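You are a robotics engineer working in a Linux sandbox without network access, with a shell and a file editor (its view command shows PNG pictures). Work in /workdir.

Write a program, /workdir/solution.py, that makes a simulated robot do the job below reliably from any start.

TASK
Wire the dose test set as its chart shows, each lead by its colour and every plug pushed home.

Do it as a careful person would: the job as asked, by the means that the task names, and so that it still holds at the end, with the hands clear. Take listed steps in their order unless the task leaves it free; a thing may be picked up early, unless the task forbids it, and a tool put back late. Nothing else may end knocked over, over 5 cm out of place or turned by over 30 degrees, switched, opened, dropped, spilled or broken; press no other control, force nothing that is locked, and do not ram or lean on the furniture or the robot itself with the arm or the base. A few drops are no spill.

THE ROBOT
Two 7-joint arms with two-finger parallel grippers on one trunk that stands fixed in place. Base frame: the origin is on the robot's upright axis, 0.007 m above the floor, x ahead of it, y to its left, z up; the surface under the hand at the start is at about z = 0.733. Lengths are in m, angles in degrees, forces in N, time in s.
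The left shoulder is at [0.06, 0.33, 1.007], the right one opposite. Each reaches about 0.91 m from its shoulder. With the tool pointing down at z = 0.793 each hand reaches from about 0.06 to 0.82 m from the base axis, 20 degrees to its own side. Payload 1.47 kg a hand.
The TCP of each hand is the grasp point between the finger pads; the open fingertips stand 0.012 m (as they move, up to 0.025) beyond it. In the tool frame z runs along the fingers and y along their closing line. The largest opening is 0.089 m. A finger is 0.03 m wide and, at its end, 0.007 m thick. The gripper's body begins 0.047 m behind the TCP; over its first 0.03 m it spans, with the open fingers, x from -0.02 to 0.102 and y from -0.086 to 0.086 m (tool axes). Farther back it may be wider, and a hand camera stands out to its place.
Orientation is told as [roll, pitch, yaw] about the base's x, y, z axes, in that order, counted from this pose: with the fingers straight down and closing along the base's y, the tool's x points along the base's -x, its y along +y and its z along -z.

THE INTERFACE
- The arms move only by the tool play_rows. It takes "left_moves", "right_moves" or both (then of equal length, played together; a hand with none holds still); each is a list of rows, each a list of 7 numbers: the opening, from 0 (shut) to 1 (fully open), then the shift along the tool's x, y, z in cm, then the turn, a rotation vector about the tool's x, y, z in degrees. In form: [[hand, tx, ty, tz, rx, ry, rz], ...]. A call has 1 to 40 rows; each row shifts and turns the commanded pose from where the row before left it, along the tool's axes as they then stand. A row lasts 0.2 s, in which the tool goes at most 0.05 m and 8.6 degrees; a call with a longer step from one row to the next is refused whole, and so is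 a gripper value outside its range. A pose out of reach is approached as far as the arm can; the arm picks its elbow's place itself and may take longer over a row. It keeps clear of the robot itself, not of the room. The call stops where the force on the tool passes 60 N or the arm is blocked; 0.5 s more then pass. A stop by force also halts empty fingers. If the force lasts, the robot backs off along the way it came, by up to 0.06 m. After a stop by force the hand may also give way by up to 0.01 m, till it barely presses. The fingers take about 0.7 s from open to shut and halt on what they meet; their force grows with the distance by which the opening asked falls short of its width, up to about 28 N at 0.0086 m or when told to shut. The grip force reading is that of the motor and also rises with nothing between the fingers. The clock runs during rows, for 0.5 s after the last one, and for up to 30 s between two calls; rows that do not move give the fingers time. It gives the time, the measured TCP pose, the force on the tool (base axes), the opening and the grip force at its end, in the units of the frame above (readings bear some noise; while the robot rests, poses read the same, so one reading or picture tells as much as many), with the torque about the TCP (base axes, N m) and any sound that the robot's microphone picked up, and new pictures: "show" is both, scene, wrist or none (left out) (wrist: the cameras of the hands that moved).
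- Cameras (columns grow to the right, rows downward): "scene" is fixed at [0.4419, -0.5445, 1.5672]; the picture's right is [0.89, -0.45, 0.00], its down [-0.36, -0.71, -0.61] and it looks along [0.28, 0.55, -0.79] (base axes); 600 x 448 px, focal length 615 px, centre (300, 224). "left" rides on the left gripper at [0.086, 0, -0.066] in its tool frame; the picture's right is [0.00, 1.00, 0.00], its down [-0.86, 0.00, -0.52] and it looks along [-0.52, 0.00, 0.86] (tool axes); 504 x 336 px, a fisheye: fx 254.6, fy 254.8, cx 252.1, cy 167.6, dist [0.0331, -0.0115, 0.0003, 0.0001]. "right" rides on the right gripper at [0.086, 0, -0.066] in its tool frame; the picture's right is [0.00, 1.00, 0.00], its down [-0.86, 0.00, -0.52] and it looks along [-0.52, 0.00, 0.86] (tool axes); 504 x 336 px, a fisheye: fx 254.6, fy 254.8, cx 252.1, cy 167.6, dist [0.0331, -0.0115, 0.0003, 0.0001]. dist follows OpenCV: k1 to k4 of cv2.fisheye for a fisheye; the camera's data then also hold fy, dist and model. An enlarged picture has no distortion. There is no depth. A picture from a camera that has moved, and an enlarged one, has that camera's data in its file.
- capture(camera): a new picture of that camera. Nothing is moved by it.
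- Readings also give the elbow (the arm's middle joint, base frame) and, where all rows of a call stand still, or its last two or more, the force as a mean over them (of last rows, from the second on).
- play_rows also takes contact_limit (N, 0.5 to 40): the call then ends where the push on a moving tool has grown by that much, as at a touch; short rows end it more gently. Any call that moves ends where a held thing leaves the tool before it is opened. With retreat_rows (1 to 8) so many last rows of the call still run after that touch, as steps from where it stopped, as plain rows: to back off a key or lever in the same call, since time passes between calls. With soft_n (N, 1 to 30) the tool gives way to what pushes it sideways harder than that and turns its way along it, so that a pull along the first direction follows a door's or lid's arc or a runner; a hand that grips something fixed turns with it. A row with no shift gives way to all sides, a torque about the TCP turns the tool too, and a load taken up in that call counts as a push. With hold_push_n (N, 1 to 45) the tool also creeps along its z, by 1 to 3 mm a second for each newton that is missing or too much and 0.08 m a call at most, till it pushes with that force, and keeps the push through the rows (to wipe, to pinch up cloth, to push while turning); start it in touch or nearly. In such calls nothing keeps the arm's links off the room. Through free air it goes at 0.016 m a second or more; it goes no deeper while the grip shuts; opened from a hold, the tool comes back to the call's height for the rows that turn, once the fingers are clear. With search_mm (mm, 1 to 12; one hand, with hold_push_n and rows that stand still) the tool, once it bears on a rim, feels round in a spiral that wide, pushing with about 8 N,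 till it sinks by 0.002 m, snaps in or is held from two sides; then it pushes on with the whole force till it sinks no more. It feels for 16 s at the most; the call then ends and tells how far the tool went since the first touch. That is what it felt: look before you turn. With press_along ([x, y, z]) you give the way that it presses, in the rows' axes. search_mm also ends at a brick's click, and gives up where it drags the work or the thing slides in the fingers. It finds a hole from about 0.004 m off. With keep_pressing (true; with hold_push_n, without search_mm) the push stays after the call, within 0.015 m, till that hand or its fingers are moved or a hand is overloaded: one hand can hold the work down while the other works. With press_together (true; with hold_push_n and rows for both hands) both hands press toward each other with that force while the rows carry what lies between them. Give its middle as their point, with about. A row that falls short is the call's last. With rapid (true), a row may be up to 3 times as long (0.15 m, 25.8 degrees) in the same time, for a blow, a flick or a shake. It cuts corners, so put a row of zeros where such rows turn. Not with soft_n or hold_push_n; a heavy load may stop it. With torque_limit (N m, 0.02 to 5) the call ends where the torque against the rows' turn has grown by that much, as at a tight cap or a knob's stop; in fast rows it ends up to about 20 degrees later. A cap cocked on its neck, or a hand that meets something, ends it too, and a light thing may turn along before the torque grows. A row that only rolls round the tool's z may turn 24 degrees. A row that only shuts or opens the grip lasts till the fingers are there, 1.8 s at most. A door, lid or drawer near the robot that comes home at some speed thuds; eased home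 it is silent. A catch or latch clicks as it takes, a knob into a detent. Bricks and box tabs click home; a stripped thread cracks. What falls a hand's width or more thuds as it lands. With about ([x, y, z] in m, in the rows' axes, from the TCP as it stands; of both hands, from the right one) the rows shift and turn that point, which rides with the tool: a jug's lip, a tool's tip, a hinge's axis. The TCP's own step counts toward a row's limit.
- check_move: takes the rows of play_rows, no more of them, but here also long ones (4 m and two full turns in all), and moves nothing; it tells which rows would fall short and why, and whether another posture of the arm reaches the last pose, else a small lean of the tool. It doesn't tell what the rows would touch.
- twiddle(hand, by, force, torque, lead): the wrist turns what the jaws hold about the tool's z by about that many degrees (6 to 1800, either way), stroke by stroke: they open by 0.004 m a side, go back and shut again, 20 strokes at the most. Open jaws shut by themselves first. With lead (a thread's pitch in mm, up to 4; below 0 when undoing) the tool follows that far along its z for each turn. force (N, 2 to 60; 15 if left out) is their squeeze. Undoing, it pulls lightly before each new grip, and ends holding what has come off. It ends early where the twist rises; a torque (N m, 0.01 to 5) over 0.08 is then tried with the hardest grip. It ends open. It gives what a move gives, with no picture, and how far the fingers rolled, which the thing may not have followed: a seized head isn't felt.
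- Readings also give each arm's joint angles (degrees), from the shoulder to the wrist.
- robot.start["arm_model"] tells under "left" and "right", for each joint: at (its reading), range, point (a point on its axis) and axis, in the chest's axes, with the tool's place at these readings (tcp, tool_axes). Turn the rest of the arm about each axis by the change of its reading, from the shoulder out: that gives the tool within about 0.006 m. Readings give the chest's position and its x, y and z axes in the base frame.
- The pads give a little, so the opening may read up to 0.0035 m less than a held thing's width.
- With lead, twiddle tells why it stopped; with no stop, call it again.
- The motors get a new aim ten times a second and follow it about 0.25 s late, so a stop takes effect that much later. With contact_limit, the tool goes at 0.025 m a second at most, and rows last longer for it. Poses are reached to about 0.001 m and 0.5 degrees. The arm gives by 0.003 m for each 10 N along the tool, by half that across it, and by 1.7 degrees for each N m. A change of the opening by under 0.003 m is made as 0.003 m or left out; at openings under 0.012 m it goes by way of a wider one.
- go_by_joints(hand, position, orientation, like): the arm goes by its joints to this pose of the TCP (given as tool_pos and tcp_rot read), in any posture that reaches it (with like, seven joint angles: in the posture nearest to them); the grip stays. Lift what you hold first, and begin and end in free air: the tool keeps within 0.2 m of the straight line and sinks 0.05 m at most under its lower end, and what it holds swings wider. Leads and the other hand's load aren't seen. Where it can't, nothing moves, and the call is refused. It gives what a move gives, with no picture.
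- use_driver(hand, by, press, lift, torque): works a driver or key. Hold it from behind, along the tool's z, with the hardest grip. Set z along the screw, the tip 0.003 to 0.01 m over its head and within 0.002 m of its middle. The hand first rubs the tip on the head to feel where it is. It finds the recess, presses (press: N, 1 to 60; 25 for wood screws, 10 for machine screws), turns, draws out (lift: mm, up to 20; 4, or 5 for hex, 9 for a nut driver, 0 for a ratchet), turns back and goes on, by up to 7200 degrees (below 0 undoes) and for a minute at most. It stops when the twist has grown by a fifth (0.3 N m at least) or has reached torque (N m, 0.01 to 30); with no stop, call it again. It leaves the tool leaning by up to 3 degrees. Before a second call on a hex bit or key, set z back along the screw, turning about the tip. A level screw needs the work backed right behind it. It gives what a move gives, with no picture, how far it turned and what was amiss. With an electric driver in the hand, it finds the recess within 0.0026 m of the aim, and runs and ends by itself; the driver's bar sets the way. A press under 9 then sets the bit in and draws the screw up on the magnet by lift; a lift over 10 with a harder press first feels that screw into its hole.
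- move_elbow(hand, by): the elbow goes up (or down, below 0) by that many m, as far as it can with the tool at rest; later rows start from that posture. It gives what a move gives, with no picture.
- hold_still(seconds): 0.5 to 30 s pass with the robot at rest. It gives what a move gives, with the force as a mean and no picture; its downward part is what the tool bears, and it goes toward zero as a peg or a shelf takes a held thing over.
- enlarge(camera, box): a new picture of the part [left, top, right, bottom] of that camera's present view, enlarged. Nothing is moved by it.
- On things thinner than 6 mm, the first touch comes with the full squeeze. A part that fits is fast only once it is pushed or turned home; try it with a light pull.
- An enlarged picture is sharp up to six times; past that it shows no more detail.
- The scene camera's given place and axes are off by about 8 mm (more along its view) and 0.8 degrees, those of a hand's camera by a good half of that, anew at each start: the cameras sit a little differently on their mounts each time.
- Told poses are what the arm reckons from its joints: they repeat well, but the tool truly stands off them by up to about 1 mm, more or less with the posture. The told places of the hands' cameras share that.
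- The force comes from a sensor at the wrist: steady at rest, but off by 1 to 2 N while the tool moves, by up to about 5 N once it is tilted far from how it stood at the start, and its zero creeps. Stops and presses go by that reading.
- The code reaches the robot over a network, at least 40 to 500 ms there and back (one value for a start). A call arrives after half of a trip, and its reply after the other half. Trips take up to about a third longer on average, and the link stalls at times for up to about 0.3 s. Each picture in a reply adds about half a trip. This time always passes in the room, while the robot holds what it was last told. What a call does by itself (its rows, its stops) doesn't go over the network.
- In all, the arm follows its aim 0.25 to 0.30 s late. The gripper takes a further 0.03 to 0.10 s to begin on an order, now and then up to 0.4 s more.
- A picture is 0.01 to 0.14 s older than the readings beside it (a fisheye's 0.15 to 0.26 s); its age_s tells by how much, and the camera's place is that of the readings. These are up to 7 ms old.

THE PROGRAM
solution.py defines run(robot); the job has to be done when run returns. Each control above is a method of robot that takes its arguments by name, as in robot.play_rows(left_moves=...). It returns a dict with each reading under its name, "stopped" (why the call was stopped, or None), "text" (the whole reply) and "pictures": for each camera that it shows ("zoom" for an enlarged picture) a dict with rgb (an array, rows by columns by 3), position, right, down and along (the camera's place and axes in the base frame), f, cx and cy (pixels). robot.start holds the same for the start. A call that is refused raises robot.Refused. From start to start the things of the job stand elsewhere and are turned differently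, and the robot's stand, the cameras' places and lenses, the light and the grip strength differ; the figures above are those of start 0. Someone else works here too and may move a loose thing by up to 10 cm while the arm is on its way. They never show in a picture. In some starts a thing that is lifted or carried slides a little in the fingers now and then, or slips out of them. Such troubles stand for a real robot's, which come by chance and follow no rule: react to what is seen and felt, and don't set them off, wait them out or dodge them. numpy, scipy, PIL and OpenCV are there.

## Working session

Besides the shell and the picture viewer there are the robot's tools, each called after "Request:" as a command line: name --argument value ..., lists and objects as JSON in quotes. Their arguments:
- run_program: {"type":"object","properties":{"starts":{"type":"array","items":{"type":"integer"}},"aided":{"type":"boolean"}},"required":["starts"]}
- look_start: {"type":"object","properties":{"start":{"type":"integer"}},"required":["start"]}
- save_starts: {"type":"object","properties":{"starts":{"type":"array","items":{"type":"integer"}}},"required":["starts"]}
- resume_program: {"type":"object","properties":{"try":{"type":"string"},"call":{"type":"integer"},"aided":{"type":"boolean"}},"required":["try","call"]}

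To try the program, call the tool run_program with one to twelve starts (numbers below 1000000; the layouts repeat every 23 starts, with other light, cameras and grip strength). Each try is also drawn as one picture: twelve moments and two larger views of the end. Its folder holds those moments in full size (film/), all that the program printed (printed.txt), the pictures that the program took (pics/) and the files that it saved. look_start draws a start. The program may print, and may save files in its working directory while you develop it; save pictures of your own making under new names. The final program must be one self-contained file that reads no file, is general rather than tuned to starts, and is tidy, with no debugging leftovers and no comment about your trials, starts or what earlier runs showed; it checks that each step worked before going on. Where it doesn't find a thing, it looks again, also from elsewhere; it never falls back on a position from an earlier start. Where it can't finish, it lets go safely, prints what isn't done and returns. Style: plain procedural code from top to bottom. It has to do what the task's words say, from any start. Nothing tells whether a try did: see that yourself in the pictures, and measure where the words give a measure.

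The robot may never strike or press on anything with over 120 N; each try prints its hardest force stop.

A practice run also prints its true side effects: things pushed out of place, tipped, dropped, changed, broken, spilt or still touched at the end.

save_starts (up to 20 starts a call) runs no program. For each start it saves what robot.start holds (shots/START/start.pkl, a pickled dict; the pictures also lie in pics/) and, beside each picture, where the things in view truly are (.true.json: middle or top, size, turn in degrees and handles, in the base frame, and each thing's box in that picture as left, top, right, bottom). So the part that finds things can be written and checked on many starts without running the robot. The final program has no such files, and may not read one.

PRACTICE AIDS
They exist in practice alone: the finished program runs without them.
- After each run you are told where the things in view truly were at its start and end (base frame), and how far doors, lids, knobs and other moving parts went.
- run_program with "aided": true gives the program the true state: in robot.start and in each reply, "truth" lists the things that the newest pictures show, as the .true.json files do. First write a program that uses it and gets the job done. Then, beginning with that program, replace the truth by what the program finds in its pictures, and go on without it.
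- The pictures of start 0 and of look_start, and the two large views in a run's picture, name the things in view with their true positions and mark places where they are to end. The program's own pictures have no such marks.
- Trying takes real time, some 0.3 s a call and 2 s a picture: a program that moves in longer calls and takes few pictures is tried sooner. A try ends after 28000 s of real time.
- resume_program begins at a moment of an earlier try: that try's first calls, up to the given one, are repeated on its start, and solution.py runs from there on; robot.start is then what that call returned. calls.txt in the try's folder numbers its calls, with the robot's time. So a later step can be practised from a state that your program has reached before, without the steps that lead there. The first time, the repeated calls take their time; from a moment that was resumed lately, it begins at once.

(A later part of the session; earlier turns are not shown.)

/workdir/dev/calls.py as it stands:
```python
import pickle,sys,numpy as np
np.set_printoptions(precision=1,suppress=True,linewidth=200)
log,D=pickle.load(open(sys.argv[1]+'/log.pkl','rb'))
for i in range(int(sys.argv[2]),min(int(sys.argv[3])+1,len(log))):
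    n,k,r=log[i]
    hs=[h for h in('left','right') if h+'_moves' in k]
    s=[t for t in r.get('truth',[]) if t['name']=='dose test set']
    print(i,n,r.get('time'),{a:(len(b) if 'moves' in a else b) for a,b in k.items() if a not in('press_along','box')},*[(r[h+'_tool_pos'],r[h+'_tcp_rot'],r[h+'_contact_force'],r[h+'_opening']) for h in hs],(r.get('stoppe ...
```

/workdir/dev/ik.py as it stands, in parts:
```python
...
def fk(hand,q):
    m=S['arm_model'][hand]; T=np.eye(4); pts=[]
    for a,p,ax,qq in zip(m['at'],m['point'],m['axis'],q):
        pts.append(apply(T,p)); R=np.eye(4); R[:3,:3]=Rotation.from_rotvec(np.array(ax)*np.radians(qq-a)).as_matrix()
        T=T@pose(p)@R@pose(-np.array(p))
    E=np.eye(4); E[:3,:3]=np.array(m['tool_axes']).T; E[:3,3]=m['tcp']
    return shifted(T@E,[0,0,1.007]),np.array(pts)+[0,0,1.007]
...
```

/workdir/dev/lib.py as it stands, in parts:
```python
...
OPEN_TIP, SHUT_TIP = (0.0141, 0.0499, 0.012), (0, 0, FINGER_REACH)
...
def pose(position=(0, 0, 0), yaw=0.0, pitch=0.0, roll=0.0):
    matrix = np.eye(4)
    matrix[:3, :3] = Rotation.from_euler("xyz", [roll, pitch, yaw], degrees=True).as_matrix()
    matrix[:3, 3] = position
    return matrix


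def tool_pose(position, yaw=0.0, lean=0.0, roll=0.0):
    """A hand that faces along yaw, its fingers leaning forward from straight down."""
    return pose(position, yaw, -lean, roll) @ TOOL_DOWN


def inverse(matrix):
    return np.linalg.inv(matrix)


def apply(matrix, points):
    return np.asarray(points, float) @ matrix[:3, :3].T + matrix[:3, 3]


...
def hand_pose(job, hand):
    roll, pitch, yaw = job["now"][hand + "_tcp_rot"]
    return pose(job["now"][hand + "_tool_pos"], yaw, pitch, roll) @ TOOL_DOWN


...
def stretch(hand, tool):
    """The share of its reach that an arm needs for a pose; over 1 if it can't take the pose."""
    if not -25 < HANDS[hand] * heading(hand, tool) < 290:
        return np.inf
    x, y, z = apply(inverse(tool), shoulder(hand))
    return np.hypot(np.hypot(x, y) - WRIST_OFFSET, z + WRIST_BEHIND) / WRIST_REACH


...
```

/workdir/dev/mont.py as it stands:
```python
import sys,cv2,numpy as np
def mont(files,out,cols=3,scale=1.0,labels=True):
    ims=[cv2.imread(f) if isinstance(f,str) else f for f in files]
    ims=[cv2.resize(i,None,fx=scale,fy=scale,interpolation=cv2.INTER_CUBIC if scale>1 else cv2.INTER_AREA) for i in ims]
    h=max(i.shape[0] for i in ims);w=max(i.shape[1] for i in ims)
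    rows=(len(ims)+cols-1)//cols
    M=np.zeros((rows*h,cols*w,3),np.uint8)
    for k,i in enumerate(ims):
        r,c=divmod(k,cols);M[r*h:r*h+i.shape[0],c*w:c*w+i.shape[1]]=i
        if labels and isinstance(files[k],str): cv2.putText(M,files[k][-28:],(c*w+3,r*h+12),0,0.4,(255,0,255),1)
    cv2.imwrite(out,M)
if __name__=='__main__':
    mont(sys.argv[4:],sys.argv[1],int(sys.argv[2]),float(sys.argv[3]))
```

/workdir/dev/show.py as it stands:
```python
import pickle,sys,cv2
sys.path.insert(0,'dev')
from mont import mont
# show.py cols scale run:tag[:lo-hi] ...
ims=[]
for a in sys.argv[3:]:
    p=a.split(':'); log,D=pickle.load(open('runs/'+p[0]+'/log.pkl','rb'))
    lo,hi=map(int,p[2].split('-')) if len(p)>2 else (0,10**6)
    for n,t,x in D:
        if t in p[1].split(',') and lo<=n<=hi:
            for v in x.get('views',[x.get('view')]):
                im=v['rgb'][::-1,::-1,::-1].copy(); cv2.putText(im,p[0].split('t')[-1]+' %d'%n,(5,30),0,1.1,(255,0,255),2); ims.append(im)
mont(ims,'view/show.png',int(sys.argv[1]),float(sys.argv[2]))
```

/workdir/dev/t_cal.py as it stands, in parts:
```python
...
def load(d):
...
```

View /workdir/runs/019_start61/film/08_593s.png

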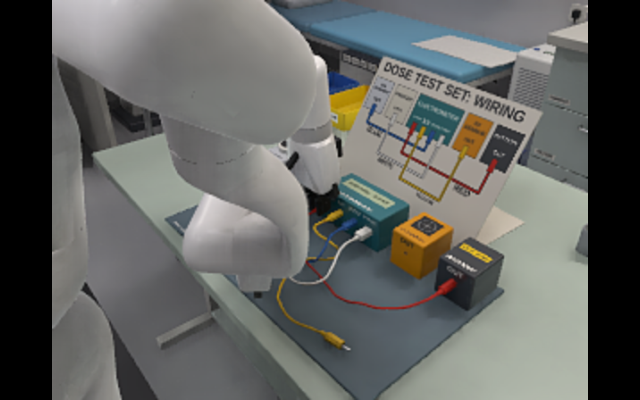

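```bash
cd /workdir && cat dev/compl.py dev/ik.py
```

```text
import pickle,sys,numpy as np,glob
sys.path.insert(0,'dev')
from lib import *
np.set_printoptions(precision=2,suppress=True,linewidth=200)
S=pickle.load(open('shots/0/start.pkl','rb'))
def jac(h,q):
    m=S['arm_model'][h]; T=np.eye(4); P=[];A=[]
    for a0,a,p,ax in zip(m['at'],q,m['point'],m['axis']):
        P.append(apply(T,p)); A.append(T[:3,:3]@ax)
        R=np.eye(4); R[:3,:3]=Rotation.from_rotvec(np.array(ax)*(a-a0),degrees=True).as_matrix()
        T=T@pose(p)@R@pose(-np.array(p))
    z=T[:3,:3]@m['tool_axes'][2]
    tip=apply(T,m['tcp'])+0.025*z
    return np.array([np.cross(a,tip-p) for a,p in zip(A,P)]).T,z,tip-P[0]
data=[]
for d in sorted(glob.glob('runs/'+sys.argv[1]+'*')):
    log,D=pickle.load(open(d+'/log.pkl','rb'))
    for i,(n,k,r) in enumerate(log):
        if k.get('keep_pressing') and not log[i+1][1].get('keep_pressing'):
            h=[x for x in k if 'moves' in x][0][:-6]
            j=next(j for j in range(i+1,len(log)) if h+'_moves' in log[j][1])
            if log[j][2]['stopped'] or log[j+1][2]['stopped'] or 'out of reach' in log[j+1][2]['text']: continue
            T=lambda j: hand_pose({'now':log[j][2]},h)
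            rows=np.sum(log[j][1][h+'_moves']+log[j+1][1][h+'_moves'],0)[1:4]/100
            cmd=T(j+1)[:3,3]-T(j+1)[:3,:3]@rows
            F=np.array(log[j-1][2][h+'_contact_force'])
            if F[2]>15: data.append((T(j-1)[:3,3]-cmd,F,*jac(h,log[j-1][2][h+'_joint angles'])))
y=np.concatenate([x[0] for x in data])*1000
print(len(data),'dev norms',np.percentile([np.linalg.norm(x[0])*1000 for x in data],[0,25,50,75,90,100]))
def fit(feat):
    X=np.concatenate([np.array(feat(*x[1:])).T for x in data]); c=np.linalg.lstsq(X,y,rcond=None)[0]; print(c,'rms',(X@c-y).reshape(-1,3).std(0)); return c
f1=lambda F,J,z,r:[F,r@r*F-r*(r@F)]
f2=lambda F,J,z,r:[F,z*(z@F),r@r*F-r*(r@F)]
f3=lambda F,J,z,r:[F,z*(z@F)]+[J[:,i]*(J[:,i]@F) for i in range(6)]
c1=fit(f1); c2=fit(f2); c3=fit(f3)
for x in data[::9]: print(x[0]*1000,x[1],x[4])
rowsA=[];rowsB=[]
for d in sorted(glob.glob('runs/'+sys.argv[1]+'*')):
    log,D=pickle.load(open(d+'/log.pkl','rb'))
    for i,(n,k,r) in enumerate(log):
        if k.get('keep_pressing'):
            h=[x for x in k if 'moves' in x][0][:-6]
            J,z,rr=jac(h,r[h+'_joint angles']); Cj=J[:,:6]@np.diag(c3[2:])@J[:,:6].T; C=Cj+c3[0]*np.eye(3)+c3[1]*np.outer(z,z)
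            F=np.array(r[h+'_contact_force'])
            if r['stopped']:
                F0=np.array(log[i-1][2][h+'_contact_force']); dv=C@F0-10*hand_pose({'now':r},h)[:3,:3]@np.sum(k[h+'_moves'],0)[1:4]
                K=np.linalg.inv(C); F=K@dv; F=F+K[:,2]*(35-F[2])/K[2,2]
            tau=J.T@F
            (rowsB if r['stopped'] else rowsA).append([np.linalg.norm(C@F),np.linalg.norm(Cj@F),np.linalg.norm(rr),*np.abs(tau[:6])])
A=np.array(rowsA);B=np.array(rowsB)
print('ok top');print(A[np.argsort(-A[:,0])[:8]]); print('blocked'); print(B[np.argsort(B[:,0])])
import pickle,sys,numpy as np
sys.path.insert(0,'dev')
from lib import *
log,D=pickle.load(open('runs/010_start0/log.pkl','rb')); S=log[0][2]; del log,D
def fk(hand,q):
    m=S['arm_model'][hand]; T=np.eye(4); pts=[]
    for a,p,ax,qq in zip(m['at'],m['point'],m['axis'],q):
        pts.append(apply(T,p)); R=np.eye(4); R[:3,:3]=Rotation.from_rotvec(np.array(ax)*np.radians(qq-a)).as_matrix()
        T=T@pose(p)@R@pose(-np.array(p))
    E=np.eye(4); E[:3,:3]=np.array(m['tool_axes']).T; E[:3,3]=m['tcp']
    return shifted(T@E,[0,0,1.007]),np.array(pts)+[0,0,1.007]
def ik(hand,goal,q=None):
    m=S['arm_model'][hand]; q=np.array(m['at'] if q is None else q,float); start=fk(hand,q)[0]
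    turn=heading(hand,goal)-heading(hand,start); mid=pose(yaw=turn)@start; q[6]+=turn*np.sign(m['axis'][6][2])
    rv=Rotation.from_matrix(mid[:3,:3].T@goal[:3,:3]).as_rotvec()
    for s in (0.33,0.66,1):
        g=np.eye(4); g[:3,:3]=mid[:3,:3]@Rotation.from_rotvec(rv*s).as_matrix(); g[:3,3]=start[:3,3]*(1-s)+goal[:3,3]*s
        def f(x):
            T,p=fk(hand,x); d=inverse(g)@T
            n=np.cross(p[4]-p[0],[0,0,1]); n/=np.linalg.norm(n)
            return np.r_[d[:3,3]*1000,Rotation.from_matrix(d[:3,:3]).as_rotvec()*300,(p[3]-p[0])@n*100,(x-q)*0.01]
        r=least_squares(f,q,max_nfev=15); q=r.x
    T,p=fk(hand,q)
    return q,np.linalg.norm(r.fun[:6]),p,T
def chain(p,T):
    segs=[(p[3],p[4]),(p[4],apply(T,[0,0,-0.247])),(apply(T,[0,0,-0.247]),apply(T,[0,0,-0.13]))]
    return np.concatenate([np.linspace(a,b,12) for a,b in segs])
```

```bash
cd /workdir && cat > dev/compl2.py <<'E'
import pickle,sys,numpy as np,glob
sys.path.insert(0,'dev')
from lib import *
from scipy.optimize import nnls
np.set_printoptions(precision=2,suppress=True,linewidth=200)
S=pickle.load(open('shots/0/start.pkl','rb'))
def jac(h,q):
    m=S['arm_model'][h]; T=np.eye(4); P=[];A=[]
    for a0,a,p,ax in zip(m['at'],q,m['point'],m['axis']):
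        P.append(apply(T,p)); A.append(T[:3,:3]@ax)
        R=np.eye(4); R[:3,:3]=Rotation.from_rotvec(np.array(ax)*(a-a0),degrees=True).as_matrix()
        T=T@pose(p)@R@pose(-np.array(p))
    z=T[:3,:3]@m['tool_axes'][2]
    tip=apply(T,m['tcp'])+0.025*z
    return np.array([np.cross(a,tip-p) for a,p in zip(A,P)]).T,z,tip-P[0]
data=[];br=[]
for d in sorted(glob.glob('runs/01[89]*')):
    log,D=pickle.load(open(d+'/log.pkl','rb'))
    for i,(n,k,r) in enumerate(log):
        if k.get('keep_pressing') and not log[i+1][1].get('keep_pressing'):
            h=[x for x in k if 'moves' in x][0][:-6]
            br.append((d[5:],i,h,r[h+'_joint angles'],[log[j][2][h+'_contact_force'][2] for j in range(i-4,i+3) if h+'_contact_force' in log[j][2]],[log[j][2][h+'_opening']*1000 for j in range(i-3,i+1)],stretch(h,hand_pose({'now':r},h)),jac(h,r[h+'_joint angles'])))
            j=next(j for j in range(i+1,len(log)) if h+'_moves' in log[j][1])
            if log[j][2]['stopped'] or log[j+1][2]['stopped'] or 'out of reach' in log[j+1][2]['text']: continue
            T=lambda j: hand_pose({'now':log[j][2]},h)
            rows=np.sum(log[j][1][h+'_moves']+log[j+1][1][h+'_moves'],0)[1:4]/100
            cmd=T(j+1)[:3,3]-T(j+1)[:3,:3]@rows
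            F=np.array(log[j-1][2][h+'_contact_force'])
            if F[2]>15: data.append((T(j-1)[:3,3]-cmd,F,*jac(h,log[j-1][2][h+'_joint angles'])))
pickle.dump((data,br),open('dev/compl2.pkl','wb'))
y=np.concatenate([x[0] for x in data])*1000
f3=lambda F,J,z,r:[J[:,i]*(J[:,i]@F) for i in range(6)]
X=np.concatenate([np.array(f3(*x[1:])).T for x in data]); c=nnls(X,y)[0]; print(c,'rms',(X@c-y).reshape(-1,3).std(0))
out=[]
for b in br:
    J=b[-1][0][:,:6]; C=J@np.diag(c)@J.T; K=np.linalg.inv(C)
    out.append((1/C[2,2],K[2,2],b))
out.sort(key=lambda x:-x[1])
for a,k,b in out[:14]+out[14::15]: print('%.1f %.1f'%(a,k),b[0],b[1],b[2][0],np.round(b[3]).astype(int),b[4],np.round(b[5],1),'%.2f'%b[6])
E
python3 dev/compl2.py
```

```text
[0.66 1.87 1.93 0.73 7.09 0.83] rms [1.62 1.39 2.89]
9.6 159.1 019_start61 165 r [ 105  -25 -103  159  -88    8  -59] [5.2, 20.2, 42.2, 39.4, 34.6, 35.2, 35.1] [0. 0. 0. 0.] 0.30
10.1 131.5 019_start68 428 r [ 124  -11 -110  168   -6  -10 -118] [5.0, 11.3, 25.0, 44.6, 12.5, 8.6, 8.5] [2.7 6.2 3.5 3.1] 0.32
9.5 91.4 019_start61 265 r [ 132  -12 -116  162  -34   -5  -96] [1.7, 11.3, 12.8, 10.5, 4.5, 11.0, 10.9] [0.5 1.7 3.6 0. ] 0.35
4.9 27.9 019_start49 240 r [ 130  -32 -119  142  -71   12  -69] [0.4, 32.4, 37.5, 38.4, 35.6, 35.2, 35.3] [0. 0. 0. 0.] 0.46
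4.2 21.6 019_start49 142 r [ 139  -33 -122  139  -71   14  -63] [0.3, 28.6, 43.1, 39.9, 34.2, 34.1, 34.1] [0. 0. 0. 0.] 0.49
3.6 19.7 019_start47 387 r [ 123  -49 -110  140  -86   28  -64] [1.0, 24.4, 38.6, 38.5, 34.9, 34.6, 34.7] [0. 0. 0. 0.] 0.47
4.7 18.7 019_start68 120 r [ 152  -17 -143  150  -64   -3  -65] [1.8, 37.3, 46.3, 28.9, 42.7, 33.9, 37.7] [0. 0. 0. 0.] 0.40
3.4 17.8 019_start47 124 r [ 124  -54 -106  142  -93   34  -54] [1.3, 23.2, 37.0, 38.7, 34.9, 34.9, 35.0] [0. 0. 0. 0.] 0.45
3.6 17.2 019_start63 265 r [  -2    8   46  154   77   -3 -175] [2.1, 23.6, 42.9, 33.6, 37.0, 36.9, 36.9] [0. 0. 0. 0.] 0.36
3.3 15.4 019_start47 337 r [ 155  -38 -124  133  -82   20  -46] [0.7, 26.3, 41.5, 38.5, 36.1, 36.2, 36.1] [0. 0. 0. 0.] 0.52
3.8 15.4 018_start10 142 l [ -12   16   55  151   78  -13 -172] [3.1, 25.1, 39.1, 37.9, 34.7, 34.7, 34.6] [0. 0. 0. 0.] 0.37
3.5 14.7 018_start32 75 l [ 172  -12 -151  153  -47   -6  -71] [1.4, 39.3, 43.7, 33.1, 39.9, 35.1, 36.0] [0. 0. 0. 0.] 0.40
3.8 14.7 019_start61 367 r [ 174  -15 -148  147  -77   -2  -41] [2.0, 36.3, 36.1, 37.0, 32.6, 36.1, 36.0] [0. 0. 0. 0.] 0.41
3.4 14.1 018_start32 165 l [ 166  -21 -142  141  -68    4  -49] [-0.2, 31.9, 40.4, 38.5, 35.3, 35.3, 35.3] [0. 0. 0. 0.] 0.47
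3.2 13.5 018_start31 75 l [  -1   15   44  149   77   -8 -176] [1.6, 23.1, 41.6, 38.8, 35.5, 35.4, 35.5] [0. 0. 0. 0.] 0.39
2.3 10.0 019_start66 75 l [  74   23  -33  133   72   13 -159] [0.2, 25.6, 40.5, 36.1, 36.3, 36.5, 36.5] [0. 0. 0. 0.] 0.53
1.8 8.3 019_start67 76 l [  16   20   12  136   54    6 -169] [0.4, 23.3, 37.2, 39.4, 34.8, 34.9, 35.1] [0. 0. 0. 0.] 0.53
1.7 7.9 018_start10 244 r [  23   22   18  137   23    0 -133] [2.0, 23.2, 37.8, 39.2, 34.9, 35.1, 35.1] [0. 0. 0. 0.] 0.55
1.6 7.5 018_start32 119 r [ 32  20  11 139  -4  -2 -97] [0.3, 22.6, 39.2, 38.5, 34.6, 34.6, 34.3] [0. 0. 0. 0.] 0.54
1.5 6.7 018_start37 466 l [ 20  28  16 128 -20   4 -88] [3.3, 31.0, 40.5, 38.1, 34.4, 34.2, 34.4] [0. 0. 0. 0.] 0.62
1.3 6.2 019_start52 279 r [  38   29    6  125   11    3 -111] [1.8, 22.2, 36.1, 35.7, 33.8, 33.4, 33.5] [0. 0. 0. 0.] 0.64
1.6 5.9 019_start46 339 r [-25  71  75 119 -96  50 -48] [0.7, 25.3, 36.2, 35.3, 33.5, 33.6, 33.7] [0. 0. 0. 0.] 0.63
1.2 5.5 019_start64 381 r [ 38  32   5 118 -18   8 -73] [2.0, 20.6, 33.5, 34.5, 31.1, 31.2, 31.2] [0. 0. 0. 0.] 0.68
1.0 5.2 019_start67 320 r [ 39  40   7 106 -17  13 -76] [0.5, 20.2, 31.3, 30.0, 28.3, 28.3, 28.0] [0. 0. 0. 0.] 0.76
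0.9 4.6 019_start47 287 l [ 60  46  -2  91  -9  20 -70] [0.9, 16.9, 27.6, 25.5, 25.5, 25.6, 25.6] [0. 0. 0. 0.] 0.84
```

```bash
cd /workdir && python3 - <<'E'
import pickle
for d,lo,hi in (('61',264,276),('68',426,440),('68',115,132)):
    log,D=pickle.load(open('runs/019_start%s/log.pkl'%d,'rb'))
    print(d)
    for i in range(lo,hi):
        n,k,r=log[i]
        if 'right_contact_force' in r: print(' ',i,[x[0] for x in k if 'moves' in x],k.get('hold_push_n',''),r['right_contact_force'],r['right_opening'],r['right_elbow'],bool(r['stopped']))
log,D=pickle.load(open('runs/019_start68/log.pkl','rb'))
print(log[428][2]['text'][-400:]); print(log[120][2]['text'][-300:])
E
```

```text
61
  264 ['r']  [-4.9, -3.6, 10.5] 0.0036 [0.152, -0.3639, 1.2881] True
  265 ['r'] 36.0 [-2.5, 0.0, 4.5] 0.0 [0.1519, -0.363, 1.2879] True
  266 ['l']  [-4.1, -3.4, 11.0] 0.0 [0.152, -0.362, 1.2881] False
  267 []  [-4.3, -3.3, 10.9] 0.0 [0.152, -0.362, 1.2881] False
  269 ['l']  [-4.2, -3.2, 10.5] 0.0 [0.152, -0.362, 1.2881] False
  270 ['l']  [-0.6, -0.4, 1.1] 0.0 [0.152, -0.362, 1.2881] True
  271 ['l'] 8.0 [-1.1, -0.1, 0.8] 0.0 [0.151, -0.3621, 1.288] False
  272 ['l'] 13.0 [-0.6, 0.1, -0.2] 0.0 [0.151, -0.3621, 1.288] False
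  273 ['l'] 14.0 [-0.5, 0.2, -0.2] 0.0 [0.1509, -0.362, 1.2889] False
  274 ['l'] 1.0 [-1.2, -0.1, 1.2] 0.0 [0.1509, -0.362, 1.2889] False
  275 ['r']  [-1.2, -0.2, 1.2] 0.0 [0.1511, -0.362, 1.288] False
68
  426 ['r']  [-7.5, -3.3, 25.0] 0.0062 [0.143, -0.3651, 1.2908] True
  427 ['r']  [-6.3, -8.0, 44.6] 0.0035 [0.144, -0.3659, 1.29] False
  428 ['r'] 36.0 [6.7, -0.7, 12.5] 0.0031 [0.1419, -0.363, 1.2909] False
  429 ['l']  [-3.5, -1.2, 8.6] 0.0051 [0.1438, -0.367, 1.2899] False
  430 []  [-3.9, -1.3, 8.5] 0.0051 [0.1438, -0.367, 1.2899] False
  432 ['l']  [-3.9, -1.2, 8.5] 0.0051 [0.1438, -0.367, 1.2899] False
  433 ['l']  [-1.3, 1.4, 4.5] 0.0051 [0.144, -0.368, 1.29] True
  434 ['l'] 8.0 [0.5, 1.3, 2.8] 0.0047 [0.144, -0.368, 1.29] False
  435 ['l'] 13.0 [0.4, 1.1, 3.1] 0.0047 [0.144, -0.368, 1.29] False
  436 ['l'] 18.0 [0.3, 1.0, 2.9] 0.0047 [0.144, -0.368, 1.29] False
  437 ['l'] 19.0 [0.6, 1.1, 3.1] 0.0047 [0.144, -0.368, 1.29] False
  438 ['l'] 1.0 [-0.7, 0.5, 4.8] 0.0051 [0.1429, -0.3678, 1.2898] False
  439 ['r']  [-0.6, 0.2, 2.3] 0.0 [0.1421, -0.3681, 1.2908] False
68
  115 ['r']  [-0.7, 0.0, 2.4] 0.0 [0.1862, -0.377, 1.272] True
  116 ['r']  [-0.5, 0.4, 1.8] 0.0 [0.1862, -0.377, 1.272] True
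  117 ['r']  [0.9, -5.5, 37.3] 0.0 [0.187, -0.3698, 1.273] False
  118 ['r']  [3.6, -6.3, 46.3] 0.0 [0.1872, -0.3659, 1.2739] False
  119 ['r']  [10.5, 0.2, 28.9] 0.0 [0.1859, -0.3638, 1.2741] False
  120 ['r'] 36.0 [7.3, -2.7, 42.7] 0.0 [0.1868, -0.3619, 1.274] False
  121 ['l']  [9.7, -0.3, 33.9] 0.0 [0.1861, -0.363, 1.2741] False
  122 []  [8.1, -1.4, 37.7] 0.0 [0.1861, -0.363, 1.2741] False
  124 ['l']  [8.1, -1.8, 37.5] 0.0 [0.1861, -0.363, 1.275] False
  125 ['l']  [9.4, -0.2, 33.8] 0.0 [0.186, -0.3631, 1.2739] False
  126 ['l']  [8.5, -1.6, 38.1] 0.0 [0.186, -0.3631, 1.2739] True
  127 ['l'] 8.0 [8.6, -1.6, 37.8] 0.0 [0.1871, -0.3629, 1.2739] False
  128 ['l'] 13.0 [8.9, -1.4, 37.2] 0.0 [0.187, -0.362, 1.2739] False
  129 ['l'] 14.0 [8.7, -1.4, 36.8] 0.0 [0.187, -0.362, 1.2739] False
  130 ['l'] 1.0 [7.6, -1.0, 35.5] 0.0 [0.1871, -0.3642, 1.2739] False
  131 ['r']  [-0.1, 0.9, 0.9] 0.0 [0.1799, -0.381, 1.2749] False
36
right_moment: [-0.06, -0.09, -0.09]
right_opening: 0.0031
right_gripper_force: 8.0
right_joint angles: [124.1, -11.1, -109.5, 167.5, -6.2, -9.9, -117.6]
right_elbow: [0.1419, -0.363, 1.2909]
right joints allow a turn about the tool's z of: [360.0, -130.0]
chest position: [0.0002, 0.0001, 1.0069]
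chest axes: [[1.0, 0.0, 0.0], [0.0, 1.0, 0.0], [0.0, 0.0, 1.0]]
stops so far: 3, the hardest at 98 N
e: 21.6
right_joint angles: [151.7, -17.2, -142.8, 150.4, -64.3, -3.4, -65.2]
right_elbow: [0.1868, -0.3619, 1.274]
right joints allow a turn about the tool's z of: [350.0, -120.0]
chest position: [-0.0004, 0.0002, 1.0071]
chest axes: [[1.0, 0.0, 0.0004], [0.0, 1.0, -0.0001], [-0.0004, 0.0001, 1.0]]
```

```bash
cd /workdir && cat > dev/x3.py <<'E'
import sys; sys.path.insert(0,'dev')
from ik import *
np.set_printoptions(precision=2,suppress=True,linewidth=200)
c=np.array([0.66,1.87,1.93,0.73,7.09,0.83])
def jac(h,q):
    f=lambda q: apply(fk(h,q)[0],SHUT_TIP)
    return np.array([(f(q+0.1*np.eye(7)[i])-f(q))/np.radians(0.1) for i in range(6)]).T
def ik2(hand,g,q):
    q0=np.array(q,float)
    def f(x):
        d=inverse(g)@fk(hand,x)[0]
        return np.r_[d[:3,3]*1000,Rotation.from_matrix(d[:3,:3]).as_rotvec()*300,(x-q0)*0.02]
    return least_squares(f,q0).x
for tip,q in (([0.392,-0.182,0.744],[124.1,-11.1,-109.5,167.5,-6.2,-9.9,-117.6]),([0.391,-0.134,0.752],[131.5,-12.3,-116.3,161.7,-34.1,-4.9,-96.0]),([0.375,-0.27,0.752],[110,-11.1,-109.5,167.5,-6.2,-9.9,-117.6])):
    for lean in (0,-10,-20,-30):
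        g=tool_pose(tip,-40,lean,20)@pose(np.negative(SHUT_TIP))
        q=ik2('right',g,q); J=jac('right',q); C=J@np.diag(c)@J.T
        print(lean,'%.2f'%stretch('right',g),q.round(),'%.1f %.1f'%(1/C[2,2],np.linalg.inv(C)[2,2]),fk('right',q)[1][4])
E
python3 dev/x3.py
```

```text
0 0.33 [ 117.  -12. -104.  166.   -9.   -5. -119.] 11.0 259.0 [ 0.26 -0.28  0.98]
-10 0.37 [ 109.  -23. -102.  161.  -10.    6. -124.] 10.3 193.9 [ 0.29 -0.3   0.98]
-20 0.41 [ 107.  -32. -106.  155.   -9.   17. -128.] 9.3 84.8 [ 0.32 -0.32  0.98]
-30 0.46 [ 108.  -40. -110.  149.   -7.   28. -131.] 7.7 41.5 [ 0.35 -0.34  0.97]
0 0.36 [ 133.  -11. -116.  161.  -32.   -3.  -93.] 9.3 93.7 [ 0.28 -0.26  0.98]
-10 0.38 [ 118.  -25. -107.  158.  -31.    7. -100.] 8.7 122.7 [ 0.31 -0.28  0.98]
-20 0.42 [ 113.  -38. -107.  153.  -29.   16. -106.] 6.8 60.9 [ 0.33 -0.3   0.98]
-30 0.46 [ 111.  -48. -108.  148.  -25.   26. -111.] 5.5 31.8 [ 0.36 -0.32  0.97]
0 0.28 [  70.  -19.  -81.  171.  -28.    3. -125.] 7.7 176.2 [ 0.24 -0.36  0.99]
-10 0.34 [  76.  -29.  -90.  164.  -24.   17. -130.] 8.8 168.7 [ 0.27 -0.38  0.99]
-20 0.40 [  81.  -36.  -98.  157.  -20.   29. -134.] 9.0 79.5 [ 0.31 -0.4   0.99]
-30 0.46 [  87.  -42. -105.  150.  -16.   39. -135.] 7.4 37.6 [ 0.34 -0.43  0.98]
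```

```bash
cd /workdir && python3 dev/summ.py runs/019_start52 | cut -c1-900; python3 dev/summ.py runs/019_start63 runs/019_start49 runs/018_start32| cut -c1-700
```

```text
== 019_start52  cal(23 16 8 0.23) felt[-0.6 -0.9]
[56] DOSE 0.87 [-25. -179.] -84.5 inf None None |DRAW blue 2.03 right 2 20 2 0 0.93 0 0.82 [-32.2 -1.] |dn -0.21 0.0 F |SHIFT [-54.9 -17.6] 7.8 => False False POWER*13 DOSE*23 PRINT*23
[214] kV 0.86 [-213. 184.9] 133.0 0.90 left 8 0 4 0 0.99 0 0.55 |dn 0.99 2.1 F |cl 13.7 3.1 |br [-210.9 -44.8] 20.0 0.94 F[9.4 -4.6 34.1] [0. -0.1] |ih 1.22 [-0.4 0.3 -0.1] -0.03 [1.6 -0.3] |a:-17.2(0.2,-0.2) |8:-8.5 |13:-4.5 |18:-3.5 |23:-2.8 |28:-1.5 |33:-1.5 |38:-1.4 |44:-1.3 |1:-1.4(0.3,0.4) => False True |GAP kV True 3.59 [-2. 1.4] 1.16
[264] finish kV |dn 0.28 0.0 F |br [-210.9 -44.8] 20.0 0.97 F[9.1 -3. 33.8] [0.1 0.1] |8:0. |13:0.2 |18:0.3 |23:0.8 |28:1.3 |33:1.8 |38:1.7 |44:1.2 |1:0.3(0.9,2.5) => False True |GAP kV True 3.21 [-2.7 1.9] 1.09
[305] finish kV |dn -0.01 -0.1 F |br [-210.9 -44.8] 20.0 1.00 F[9.1 -4. 33.9] [0. -0.3] |8:0.1 |13:0.2 |18:0.4 |23:1.1 |28:1.6 |33:1.8 |38:1.7 |44:1.6 |1:0.7(1.7,1.5) => False True |GAP kV True 3.61 [-2.7 1.9] 1.13
[351] ion 0.87 [-64.6 217.1] 98.5 1.08 left 8 -4 4 0 0.94 0 0.71 |dn 0.71 2.1 F |cl 14.1 2.5 |br [-206.8 177.1] 29.0 1.37 F[7.6 -2.6 22.8] [0. 0.] |ih 1.01 [-0.5 0.2 -0.4] 0.22 [1.4 0.2] |a:-33.2(-0.4,0.) |8:-10.6 |13:-9.4 |18:-8.3 |23:1.2* |24:1.3 |1:1.3(-0.4,0.5) => True True |GAP kV True 3.77 [-2.6 2.6] 1.13
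[401] bat 0.86 [-93.6 -169.9] -75.5 0.84 right 8 0 4 0 0.99 0 0.85 |dn 0.49 3.4 F |cl 13.7 2.8 |br [-219.1 -179.2] -20.0 1.66 F[9.9 5.1 34.7] [-0.2 0.] |ih 1.16 [-3. 0.3 1.2] -0.49 [2.2 0.4] |a:-12.7(-0.,0.1) |8:-8.2 |13:-6.1 |18:-1.6* |19:-1.2 |1:-1.2(0.5,1.1) => True True |GAP kV True 3.39 [-1.3 0.6] 1.15
[451] prn 0.76 [-152.5 216.3] 90.0 0.80 left 8 0 4 0 0.99 0 0.59 |dn 0.89 2.6 F |cl 18.1 2.9 |br [-210.9 78.9] 20.0 0.93 F[7.9 -3.9 27.6] [0.3 -0.1] |ih 1.05 [0.3 0.4 -0.8] 0.7 [1.8 0.3] |a:-12.5(0.3,0.1) |8:-5.3 |13:-3.1 |18:1.3* |19:1.3 |1:1.3(-0.1,0.5) => True True |GAP kV True 3.59 [-1.3 1.3] 1.14
[503] sens 0.86 [-198.4 -214.9] -105.5 0.88 right 8 0 4 0 0.99 0 0.70 |dn 0.39 3.3 F |cl 13.7 3.2 |br [-210.9 -81.] -20.0 1.56 F[9.3 4.4 35.6] [-0.1 0.4] |ih 1.15 [-1. 0.1 0.5] -1.13 [2. 0.4] |a:-17.6(0.2,0.) |8:-5.6 |13:0.1* |14:0. |1:0.2(-0.4,0.5) => True True |GAP kV True 3.78 [-0.6 1.3] 1.14 real 2489 cpu 90 gaps 0.4 0.2 -0.2 3.8 0.4 -0.2 0.0 1.0
== 018_start32  cal(23 16 8 0.18) felt[-0.7 -0.9] DOSE*13 POWER*8 PRINT*13 ion*13 bat*13 sens*8 prn*38 kV*8 real 1643 cpu 62 gaps 0.0 0.8 0.0 0.8 0.4 1.2 0.2 0.8
== 019_start49  cal(24 16 8 0.17) felt[-1.1 -0.9]
[56] DOSE 0.87 [-15. -163.9] -51.5 inf None None |DRAW blue 1.33 right 8 8 2 0 0.95 0 0.73 [-32.5 -0.2] |dn 0.40 2.5 F |SHIFT [-61.3 26.9] 6.7 => False False DOSE*28 POWER*18 PRINT*23 kV*23 bat*28 sens*23
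[372] ion 0.86 [-30.8 177.8] 70.0 inf None None |DRAW blue 1.29 left 2 12 4 0 1 0 0.78 [-31.8 0.3] |dn 0.43 1.2 F |SHIFT [-45.5 2.3] 6.7 => False False
[394] prn 0.85 [-133.4 185.4] 31.5 0.68 left 8 0 4 0 0.99 0 0.68 |dn 0.83 1.4 F |cl 17.1 2.7 |br [-201.7 75.5] 20.0 1.67 F[10.3 -2.3 35.4] [0.2 -0.3] |ih 1.02 [4.7 0.1 -4.7] 0.59 [1.5 0.7] |a:-11.9(0.1,0.4) |8:-1.4 |13:-1.1 |18:-0.4 |23:-0.2 |28:-0. |33:0.1 |38:0.5 |44:9.8 |1:9.5(0.6,5.7) => False True |GAP prn True 4.16 [-1.9 6.6] 1.19 finish*18 ion*28 real 2267 cpu 83 gaps 0.6 1.2 0.6 -0.0 0.4 1.2 0.4 0.4
== 019_start63  cal(23 16 8 0.14) felt[-1.6 -1.2] DOSE*18 POWER*13
[147] PRINT 0.83 [-144.3 -206.3] -81.5 0.75 right 8 0 4 0 0.99 0 0.50 |dn 0.93 2.2 F |cl 16.8 3.7 |br [-202.8 5.1] -20.0 4.48 F[11.5 4.6 36.2] [-0.1 0.] |ih 1.08 [5.8 0.2 -4.6] -0.79 [1.7 -0.] |a:-12.4(-0.,0.2) |8:-2.6 |13:-2.5 |18:-2.6 |23:-2.7 |28:-2.4 |33:-2.3 |38:9.2 |1:9.4(-1.9,9.4) => False True |GAP PRINT True 0.37 [0.6 2.7] 0.42 PRINT*18 kV*13 bat*13
[344] sens 0.86 [-233.8 -178.2] -78.5 0.71 right 8 0 4 0 0.99 0.00 0.37 |dn 0.63 3.7 F |cl 10.8 3.2 |br [-202.8 -76.4] -20.0 1.09 F[12.3 3.7 33.7] [0.1 -0.3] |ih 0.77 [-0.4 0.5 -3.8] 0.19 [3.4 1.2] |a:-16.(0.1,0.1) |8:-10.9 |13:-10.3 |18:-10.1 |23:2.1 |28:4.6 |33:4.6 |38:4.3 |44:3.9 |1:4.5(-2.7,19.2) => False True |GAP sens True 6.82 [-2. -5.9] 0.72
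[396] finish sens |dn -0.35 -0.2 F |br [-202.8 -76.4] -20.0 1.36 F[10.1 4.2 35.] [0. -0.2] |8:-2.6 |13:-2.5 |18:-2.4 |23:4.3* |1:3.9(0.4,3.5) => True True |GAP sens True 2.00 [-0.1 5.9] 0.67 ion*18
[489] prn 0.79 [-142.1 179.8] 77.0 0.77 left 8 0 4 0 0.99 0 0.59 |dn 0.73 2.1 F |cl 16.8 3.3 |br [-202.8 74.4] 20.0 1.96 F[10.6 -3.9 35.9] [-0.3 -0.2] |ih 0.97 [3.9 0.1 -4.1] -1.82 [2.2 1.3] |a:-12.(0.5,-0.1) |8:-1. |13:-0.3 |18:0.4 |23:0.5 |28:0.6 |33:1.5 |38:10.3 |1:10.3(-0.,-0.) => False True |GAP sens True 1.79 [1.3 9.4] 0.68 finish*8 real 2499 cpu 77 gaps 0.8 0.4 0.0 0.2 -0.2 -0.2 0.0 1.2
```

```bash
cd /workdir && grep -E "gap electrometer kV" runs/019_start52/debug.txt | head -3; python3 dev/show.py 3 0.6 019_start52:inhand:214-263 019_start52:gap:263-263 019_start52:gap:304-304; cat src/40_map.py
```

```text
[264] gap electrometer kV True 3.593 [-2.   1.4] 1.169
[305] gap electrometer kV True 3.216 [-2.7  1.9] 1.097
[348] gap electrometer kV True 3.615 [-2.7  1.9] 1.131


# ---------------------------------------------------------------- the leads on the mat

def bare_ground(seen, region):
    """The colour of the bare ground in a region, carried on smoothly under what lies on it."""
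    if region.sum() < 100:
        return seen
    usual = np.median(seen[region], 0)
    ratio = np.log(seen / usual)
    bare = (region & (np.abs(ratio.mean(-1) + 0.25) < 0.45) & (np.ptp(ratio, axis=-1) < 0.1)).astype(np.float32)
    spread = cv2.GaussianBlur((seen - usual) * bare[..., None], (0, 0), 12)
    return usual + spread / (cv2.GaussianBlur(bare, (0, 0), 12)[..., None] + 0.02)


def update_map(job, view, middle, half_width):
    """Enter a square into the map: how much each place, seen from above, looks like each lead."""
    spans = [np.flatnonzero(np.abs(axis - at) <= half_width) for axis, at in zip(MAP_AXES, middle)]
    points = lattice(MAP_AXES[0][spans[0]], MAP_AXES[1][spans[1]], [LYING_HEIGHT])[:, :, 0]
    pixels = project(view, apply(job["set"], points))
    seen, shown = sample(cv2.GaussianBlur(view["rgb"], (0, 0), 0.6), pixels) + 10, in_picture(view, pixels)
    eye = (inverse(job["set"]) @ view["camera"])[:3, 3]
    below = (eye + (points - eye) * eye[2] / (eye[2] - LYING_HEIGHT)) / job["scale"]
    off_mat = np.maximum(MAT_NEAR - below[..., 0], np.abs(below[..., 1]) - MAT_HALF)
    before_boxes = shown & (below[..., 0] < -0.002)
    mat = bare_ground(seen, before_boxes & (off_mat < -0.003))
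    table = bare_ground(seen, before_boxes & (off_mat > 0.003) & (off_mat < 0.03))
    contrast = (seen - np.where(off_mat[..., None] < -0.003, mat, table)) / mat
    tints = contrast @ np.array([TINT[colour] for colour in COLOURS], np.float32).T
    full = 0.8 * cv2.GaussianBlur(tints * before_boxes[..., None], (0, 0), 2.5).max((0, 1))
    shares = np.clip((tints / np.maximum(full, 1) - 0.2) / 0.5, 0, 1)
    shares[..., -1] *= 1 - shares[..., :-1].max(-1)
    for along, half, *_ in BOXES:
        front = shown & ~before_boxes & (np.abs(below[..., 1] - along) < half + 0.004)
        if front.any():
            shares[front] *= np.percentile(shares[front], 60, axis=0) < 0.2
    level = (eye + (points - eye) * (eye[2] - SOCKET_HEIGHT) / (eye[2] - LYING_HEIGHT)) / job["scale"]
    for name in job["entered"]:
        shares[(level[..., 0] > -0.04) & (np.abs(level[..., 1] - SOCKETS[name][1]) < 0.013)] = 0
    part = np.ix_(*spans)
    job["map"][part] = np.where(shown[..., None], shares, job["map"][part])


def on_map(layer, points):
    return sample(layer, (points[..., 1::-1] - [MAP_AXES[1][0], MAP_AXES[0][0]]) / MAP_PITCH)


def map_point(row, column):
    return np.array([MAP_AXES[0][row], MAP_AXES[1][column], LYING_HEIGHT])


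def outside_plug(half_width, points):
    """How far points lie outside a plug's outline, seen from above and without its pin."""
    along, across = points[..., 0], np.abs(points[..., 1])
    body = np.maximum(np.abs(along) - HALF_LENGTH, across - half_width)
    radius = np.interp(-along - HALF_LENGTH, [0, SLEEVE_LENGTH, 0.01], [0.0037, 0.0026, CORD_RADIUS])
    return np.minimum(body, np.maximum(along, across - radius))


def outline_rater(job, colour, half_width):
    """A function that rates plug poses (set frame) by how their outline agrees with the map."""
    points = lattice(np.arange(-0.032, 0.02, 0.001), np.arange(-0.015, 0.0155, 0.001), [0]).reshape(-1, 3)
    if colour == "white":
        points = points[(points[:, 0] < HALF_LENGTH) | (np.abs(points[:, 1]) > 0.72 * half_width)]
    outside = outside_plug(half_width, points)
    weights = band(outside, -0.005, 0, 0.001) - band(outside, 0, 0.004, 0.001)
    points, weights = job["scale"] * points[weights != 0], weights[weights != 0]
    layer = job["map"][..., COLOURS.index(colour)].copy()
    return lambda poses: on_map(layer, apply_each(poses, points)) @ weights


def fit_lying_plug(job, colour, spot):
    """The pose (set frame) of the plug that the map shows near a spot, flat, on its side or
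    blurred, and its rating."""
    fits = []
    for half_width in {HALF_WIDTH[colour], HALF_HEIGHT[colour], HALF_WIDTH[colour] + 0.0025}:
        rate = outline_rater(job, colour, half_width)
        rough, _ = best_pose(rate, pose(spot), [0.002, 0.002, 0, 0, 0, 10], [4, 4, 0, 0, 0, 9])
        fits += [best_pose(rate, rough @ pose(yaw=turn), [0.0007, 0.0005, 0, 0, 0, 1.5], [7, 3, 0, 0, 0, 6])
                 for turn in (0, 180)]
    return max(fits, key=lambda fit: fit[1])


def find_plugs(job, colour, count):
    """The likeliest poses of up to so many loose plugs of a colour."""
    core = cv2.GaussianBlur(job["map"][..., COLOURS.index(colour)], (0, 0), 0.006 / MAP_PITCH)
    tops = np.argwhere((core == ndimage.maximum_filter(core, 11)) & (core > 0.3))
    tops = sorted(tops, key=lambda top: -core[tuple(top)])[:8]
    fits = [fit_lying_plug(job, colour, map_point(*top)) for top in tops]
    dbg(colour, [round(float(f[1]), 2) for f in fits])
    plugs = []
    for plug, rating in sorted(fits, key=lambda fit: -fit[1]):
        taken = plugs + job["mistaken"][colour]
        if rating > 0.3 and plug[0, 3] < 0 and all(np.linalg.norm((plug - other)[:3, 3]) > 0.011 for other in taken):
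            plugs.append(plug)
    return plugs[:count]
```

View /workdir/view/show.png

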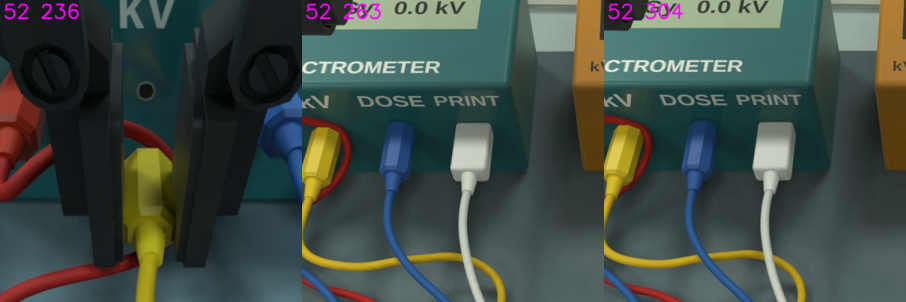

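```bash
cd /workdir && python3 dev/show.py 4 0.62 019_start52:survey,close,side:205-232; python3 dev/calls.py runs/019_start52 220 238 | cut -c1-200
```

```text
220 play_rows 460.2 {'right_moves': 11} ([0.5231, -0.0387, 1.0542], [-0.4, 0.0, 4.0], [0.4, 0.4, 0.2], 0.0884)   ([0.612, 0.13, 0.782], -86.0)
221 hold_still 461.3 {'seconds': 0.5}   ([0.612, 0.13, 0.782], -86.0)
222 enlarge None {'camera': 'right'}   ([0.612, 0.13, 0.782], -86.0)
223 play_rows 464.3 {'left_moves': 3, 'contact_limit': 6} ([0.6279, 0.1503, 0.8334], [-0.1, -8.0, 4.5], [-0.3, 1.2, -0.4], 0.0137)   ([0.612, 0.13, 0.782], -86.0)
224 play_rows 466.8 {'left_moves': 3, 'contact_limit': 6} ([0.631, 0.1495, 0.7932], [-0.1, -8.0, 4.5], [-0.2, 0.9, 0.3], 0.0137)   ([0.612, 0.13, 0.782], -86.0)
225 hold_still 467.9 {'seconds': 0.5}   ([0.612, 0.13, 0.782], -86.0)
226 enlarge None {'camera': 'right'}   ([0.612, 0.13, 0.782], -86.0)
227 play_rows 470.6 {'right_moves': 9} ([0.473, 0.052, 0.8385], [19.9, -0.3, -35.4], [0.0, 0.2, 0.4], 0.0)   ([0.612, 0.13, 0.782], -86.0)
228 play_rows 474.6 {'right_moves': 4, 'contact_limit': 6} ([0.4719, 0.0666, 0.7655], [20.0, 0.2, -35.4], [0.2, 0.2, 0.9], 0.0) stopped in row 4 (right hand): the force on the tool changed by as much 
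229 play_rows 475.7 {'right_moves': 2, 'contact_limit': 6} ([0.4718, 0.0666, 0.7655], [20.0, 0.1, -35.4], [0.4, 0.5, 0.4], 0.0) stopped in row 2 (right hand): the force on the tool changed by as much 
230 play_rows 477.2 {'right_moves': 4} ([0.4715, 0.0663, 0.7653], [21.4, -0.1, -35.5], [1.3, -4.2, 22.4], 0.0)   ([0.612, 0.13, 0.782], -86.0)
231 play_rows 478.4 {'right_moves': 3} ([0.4711, 0.0658, 0.7654], [22.7, -0.2, -35.8], [5.9, -5.9, 36.0], 0.0)   ([0.612, 0.13, 0.782], -86.0)
232 play_rows 479.5 {'right_moves': 2} ([0.4709, 0.0657, 0.7654], [23.0, -0.2, -36.0], [8.0, -5.4, 37.6], 0.0)   ([0.612, 0.13, 0.782], -86.0)
233 play_rows 480.6 {'right_moves': 2, 'hold_push_n': 33.69857827949579, 'keep_pressing': True} ([0.4709, 0.0657, 0.7654], [23.0, -0.3, -36.2], [9.7, -3.9, 34.1], 0.0)   ([0.612, 0.13, 0.782], -86.0)
234 play_rows 481.7 {'left_moves': 2, 'contact_limit': 6} ([0.6308, 0.1494, 0.7936], [-0.1, -8.0, 4.5], [0.3, 0.8, 0.2], 0.0137)   ([0.612, 0.13, 0.782], -86.0)
235 hold_still 482.8 {'seconds': 0.5}   ([0.612, 0.13, 0.782], -86.0)
236 enlarge None {'camera': 'left'}   ([0.612, 0.13, 0.782], -86.0)
237 play_rows 485.3 {'left_moves': 5, 'contact_limit': 6} ([0.6422, 0.1504, 0.8028], [0.0, -8.0, 5.1], [-1.2, 0.8, -0.8], 0.0137)   ([0.612, 0.13, 0.782], -86.0)
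238 play_rows 487.2 {'left_moves': 9, 'contact_limit': 5} ([0.6485, 0.1505, 0.8032], [0.0, -8.0, 5.1], [-2.0, 0.7, -0.6], 0.0137) stopped in row 6 (left hand): the force on the tool changed by as much
```

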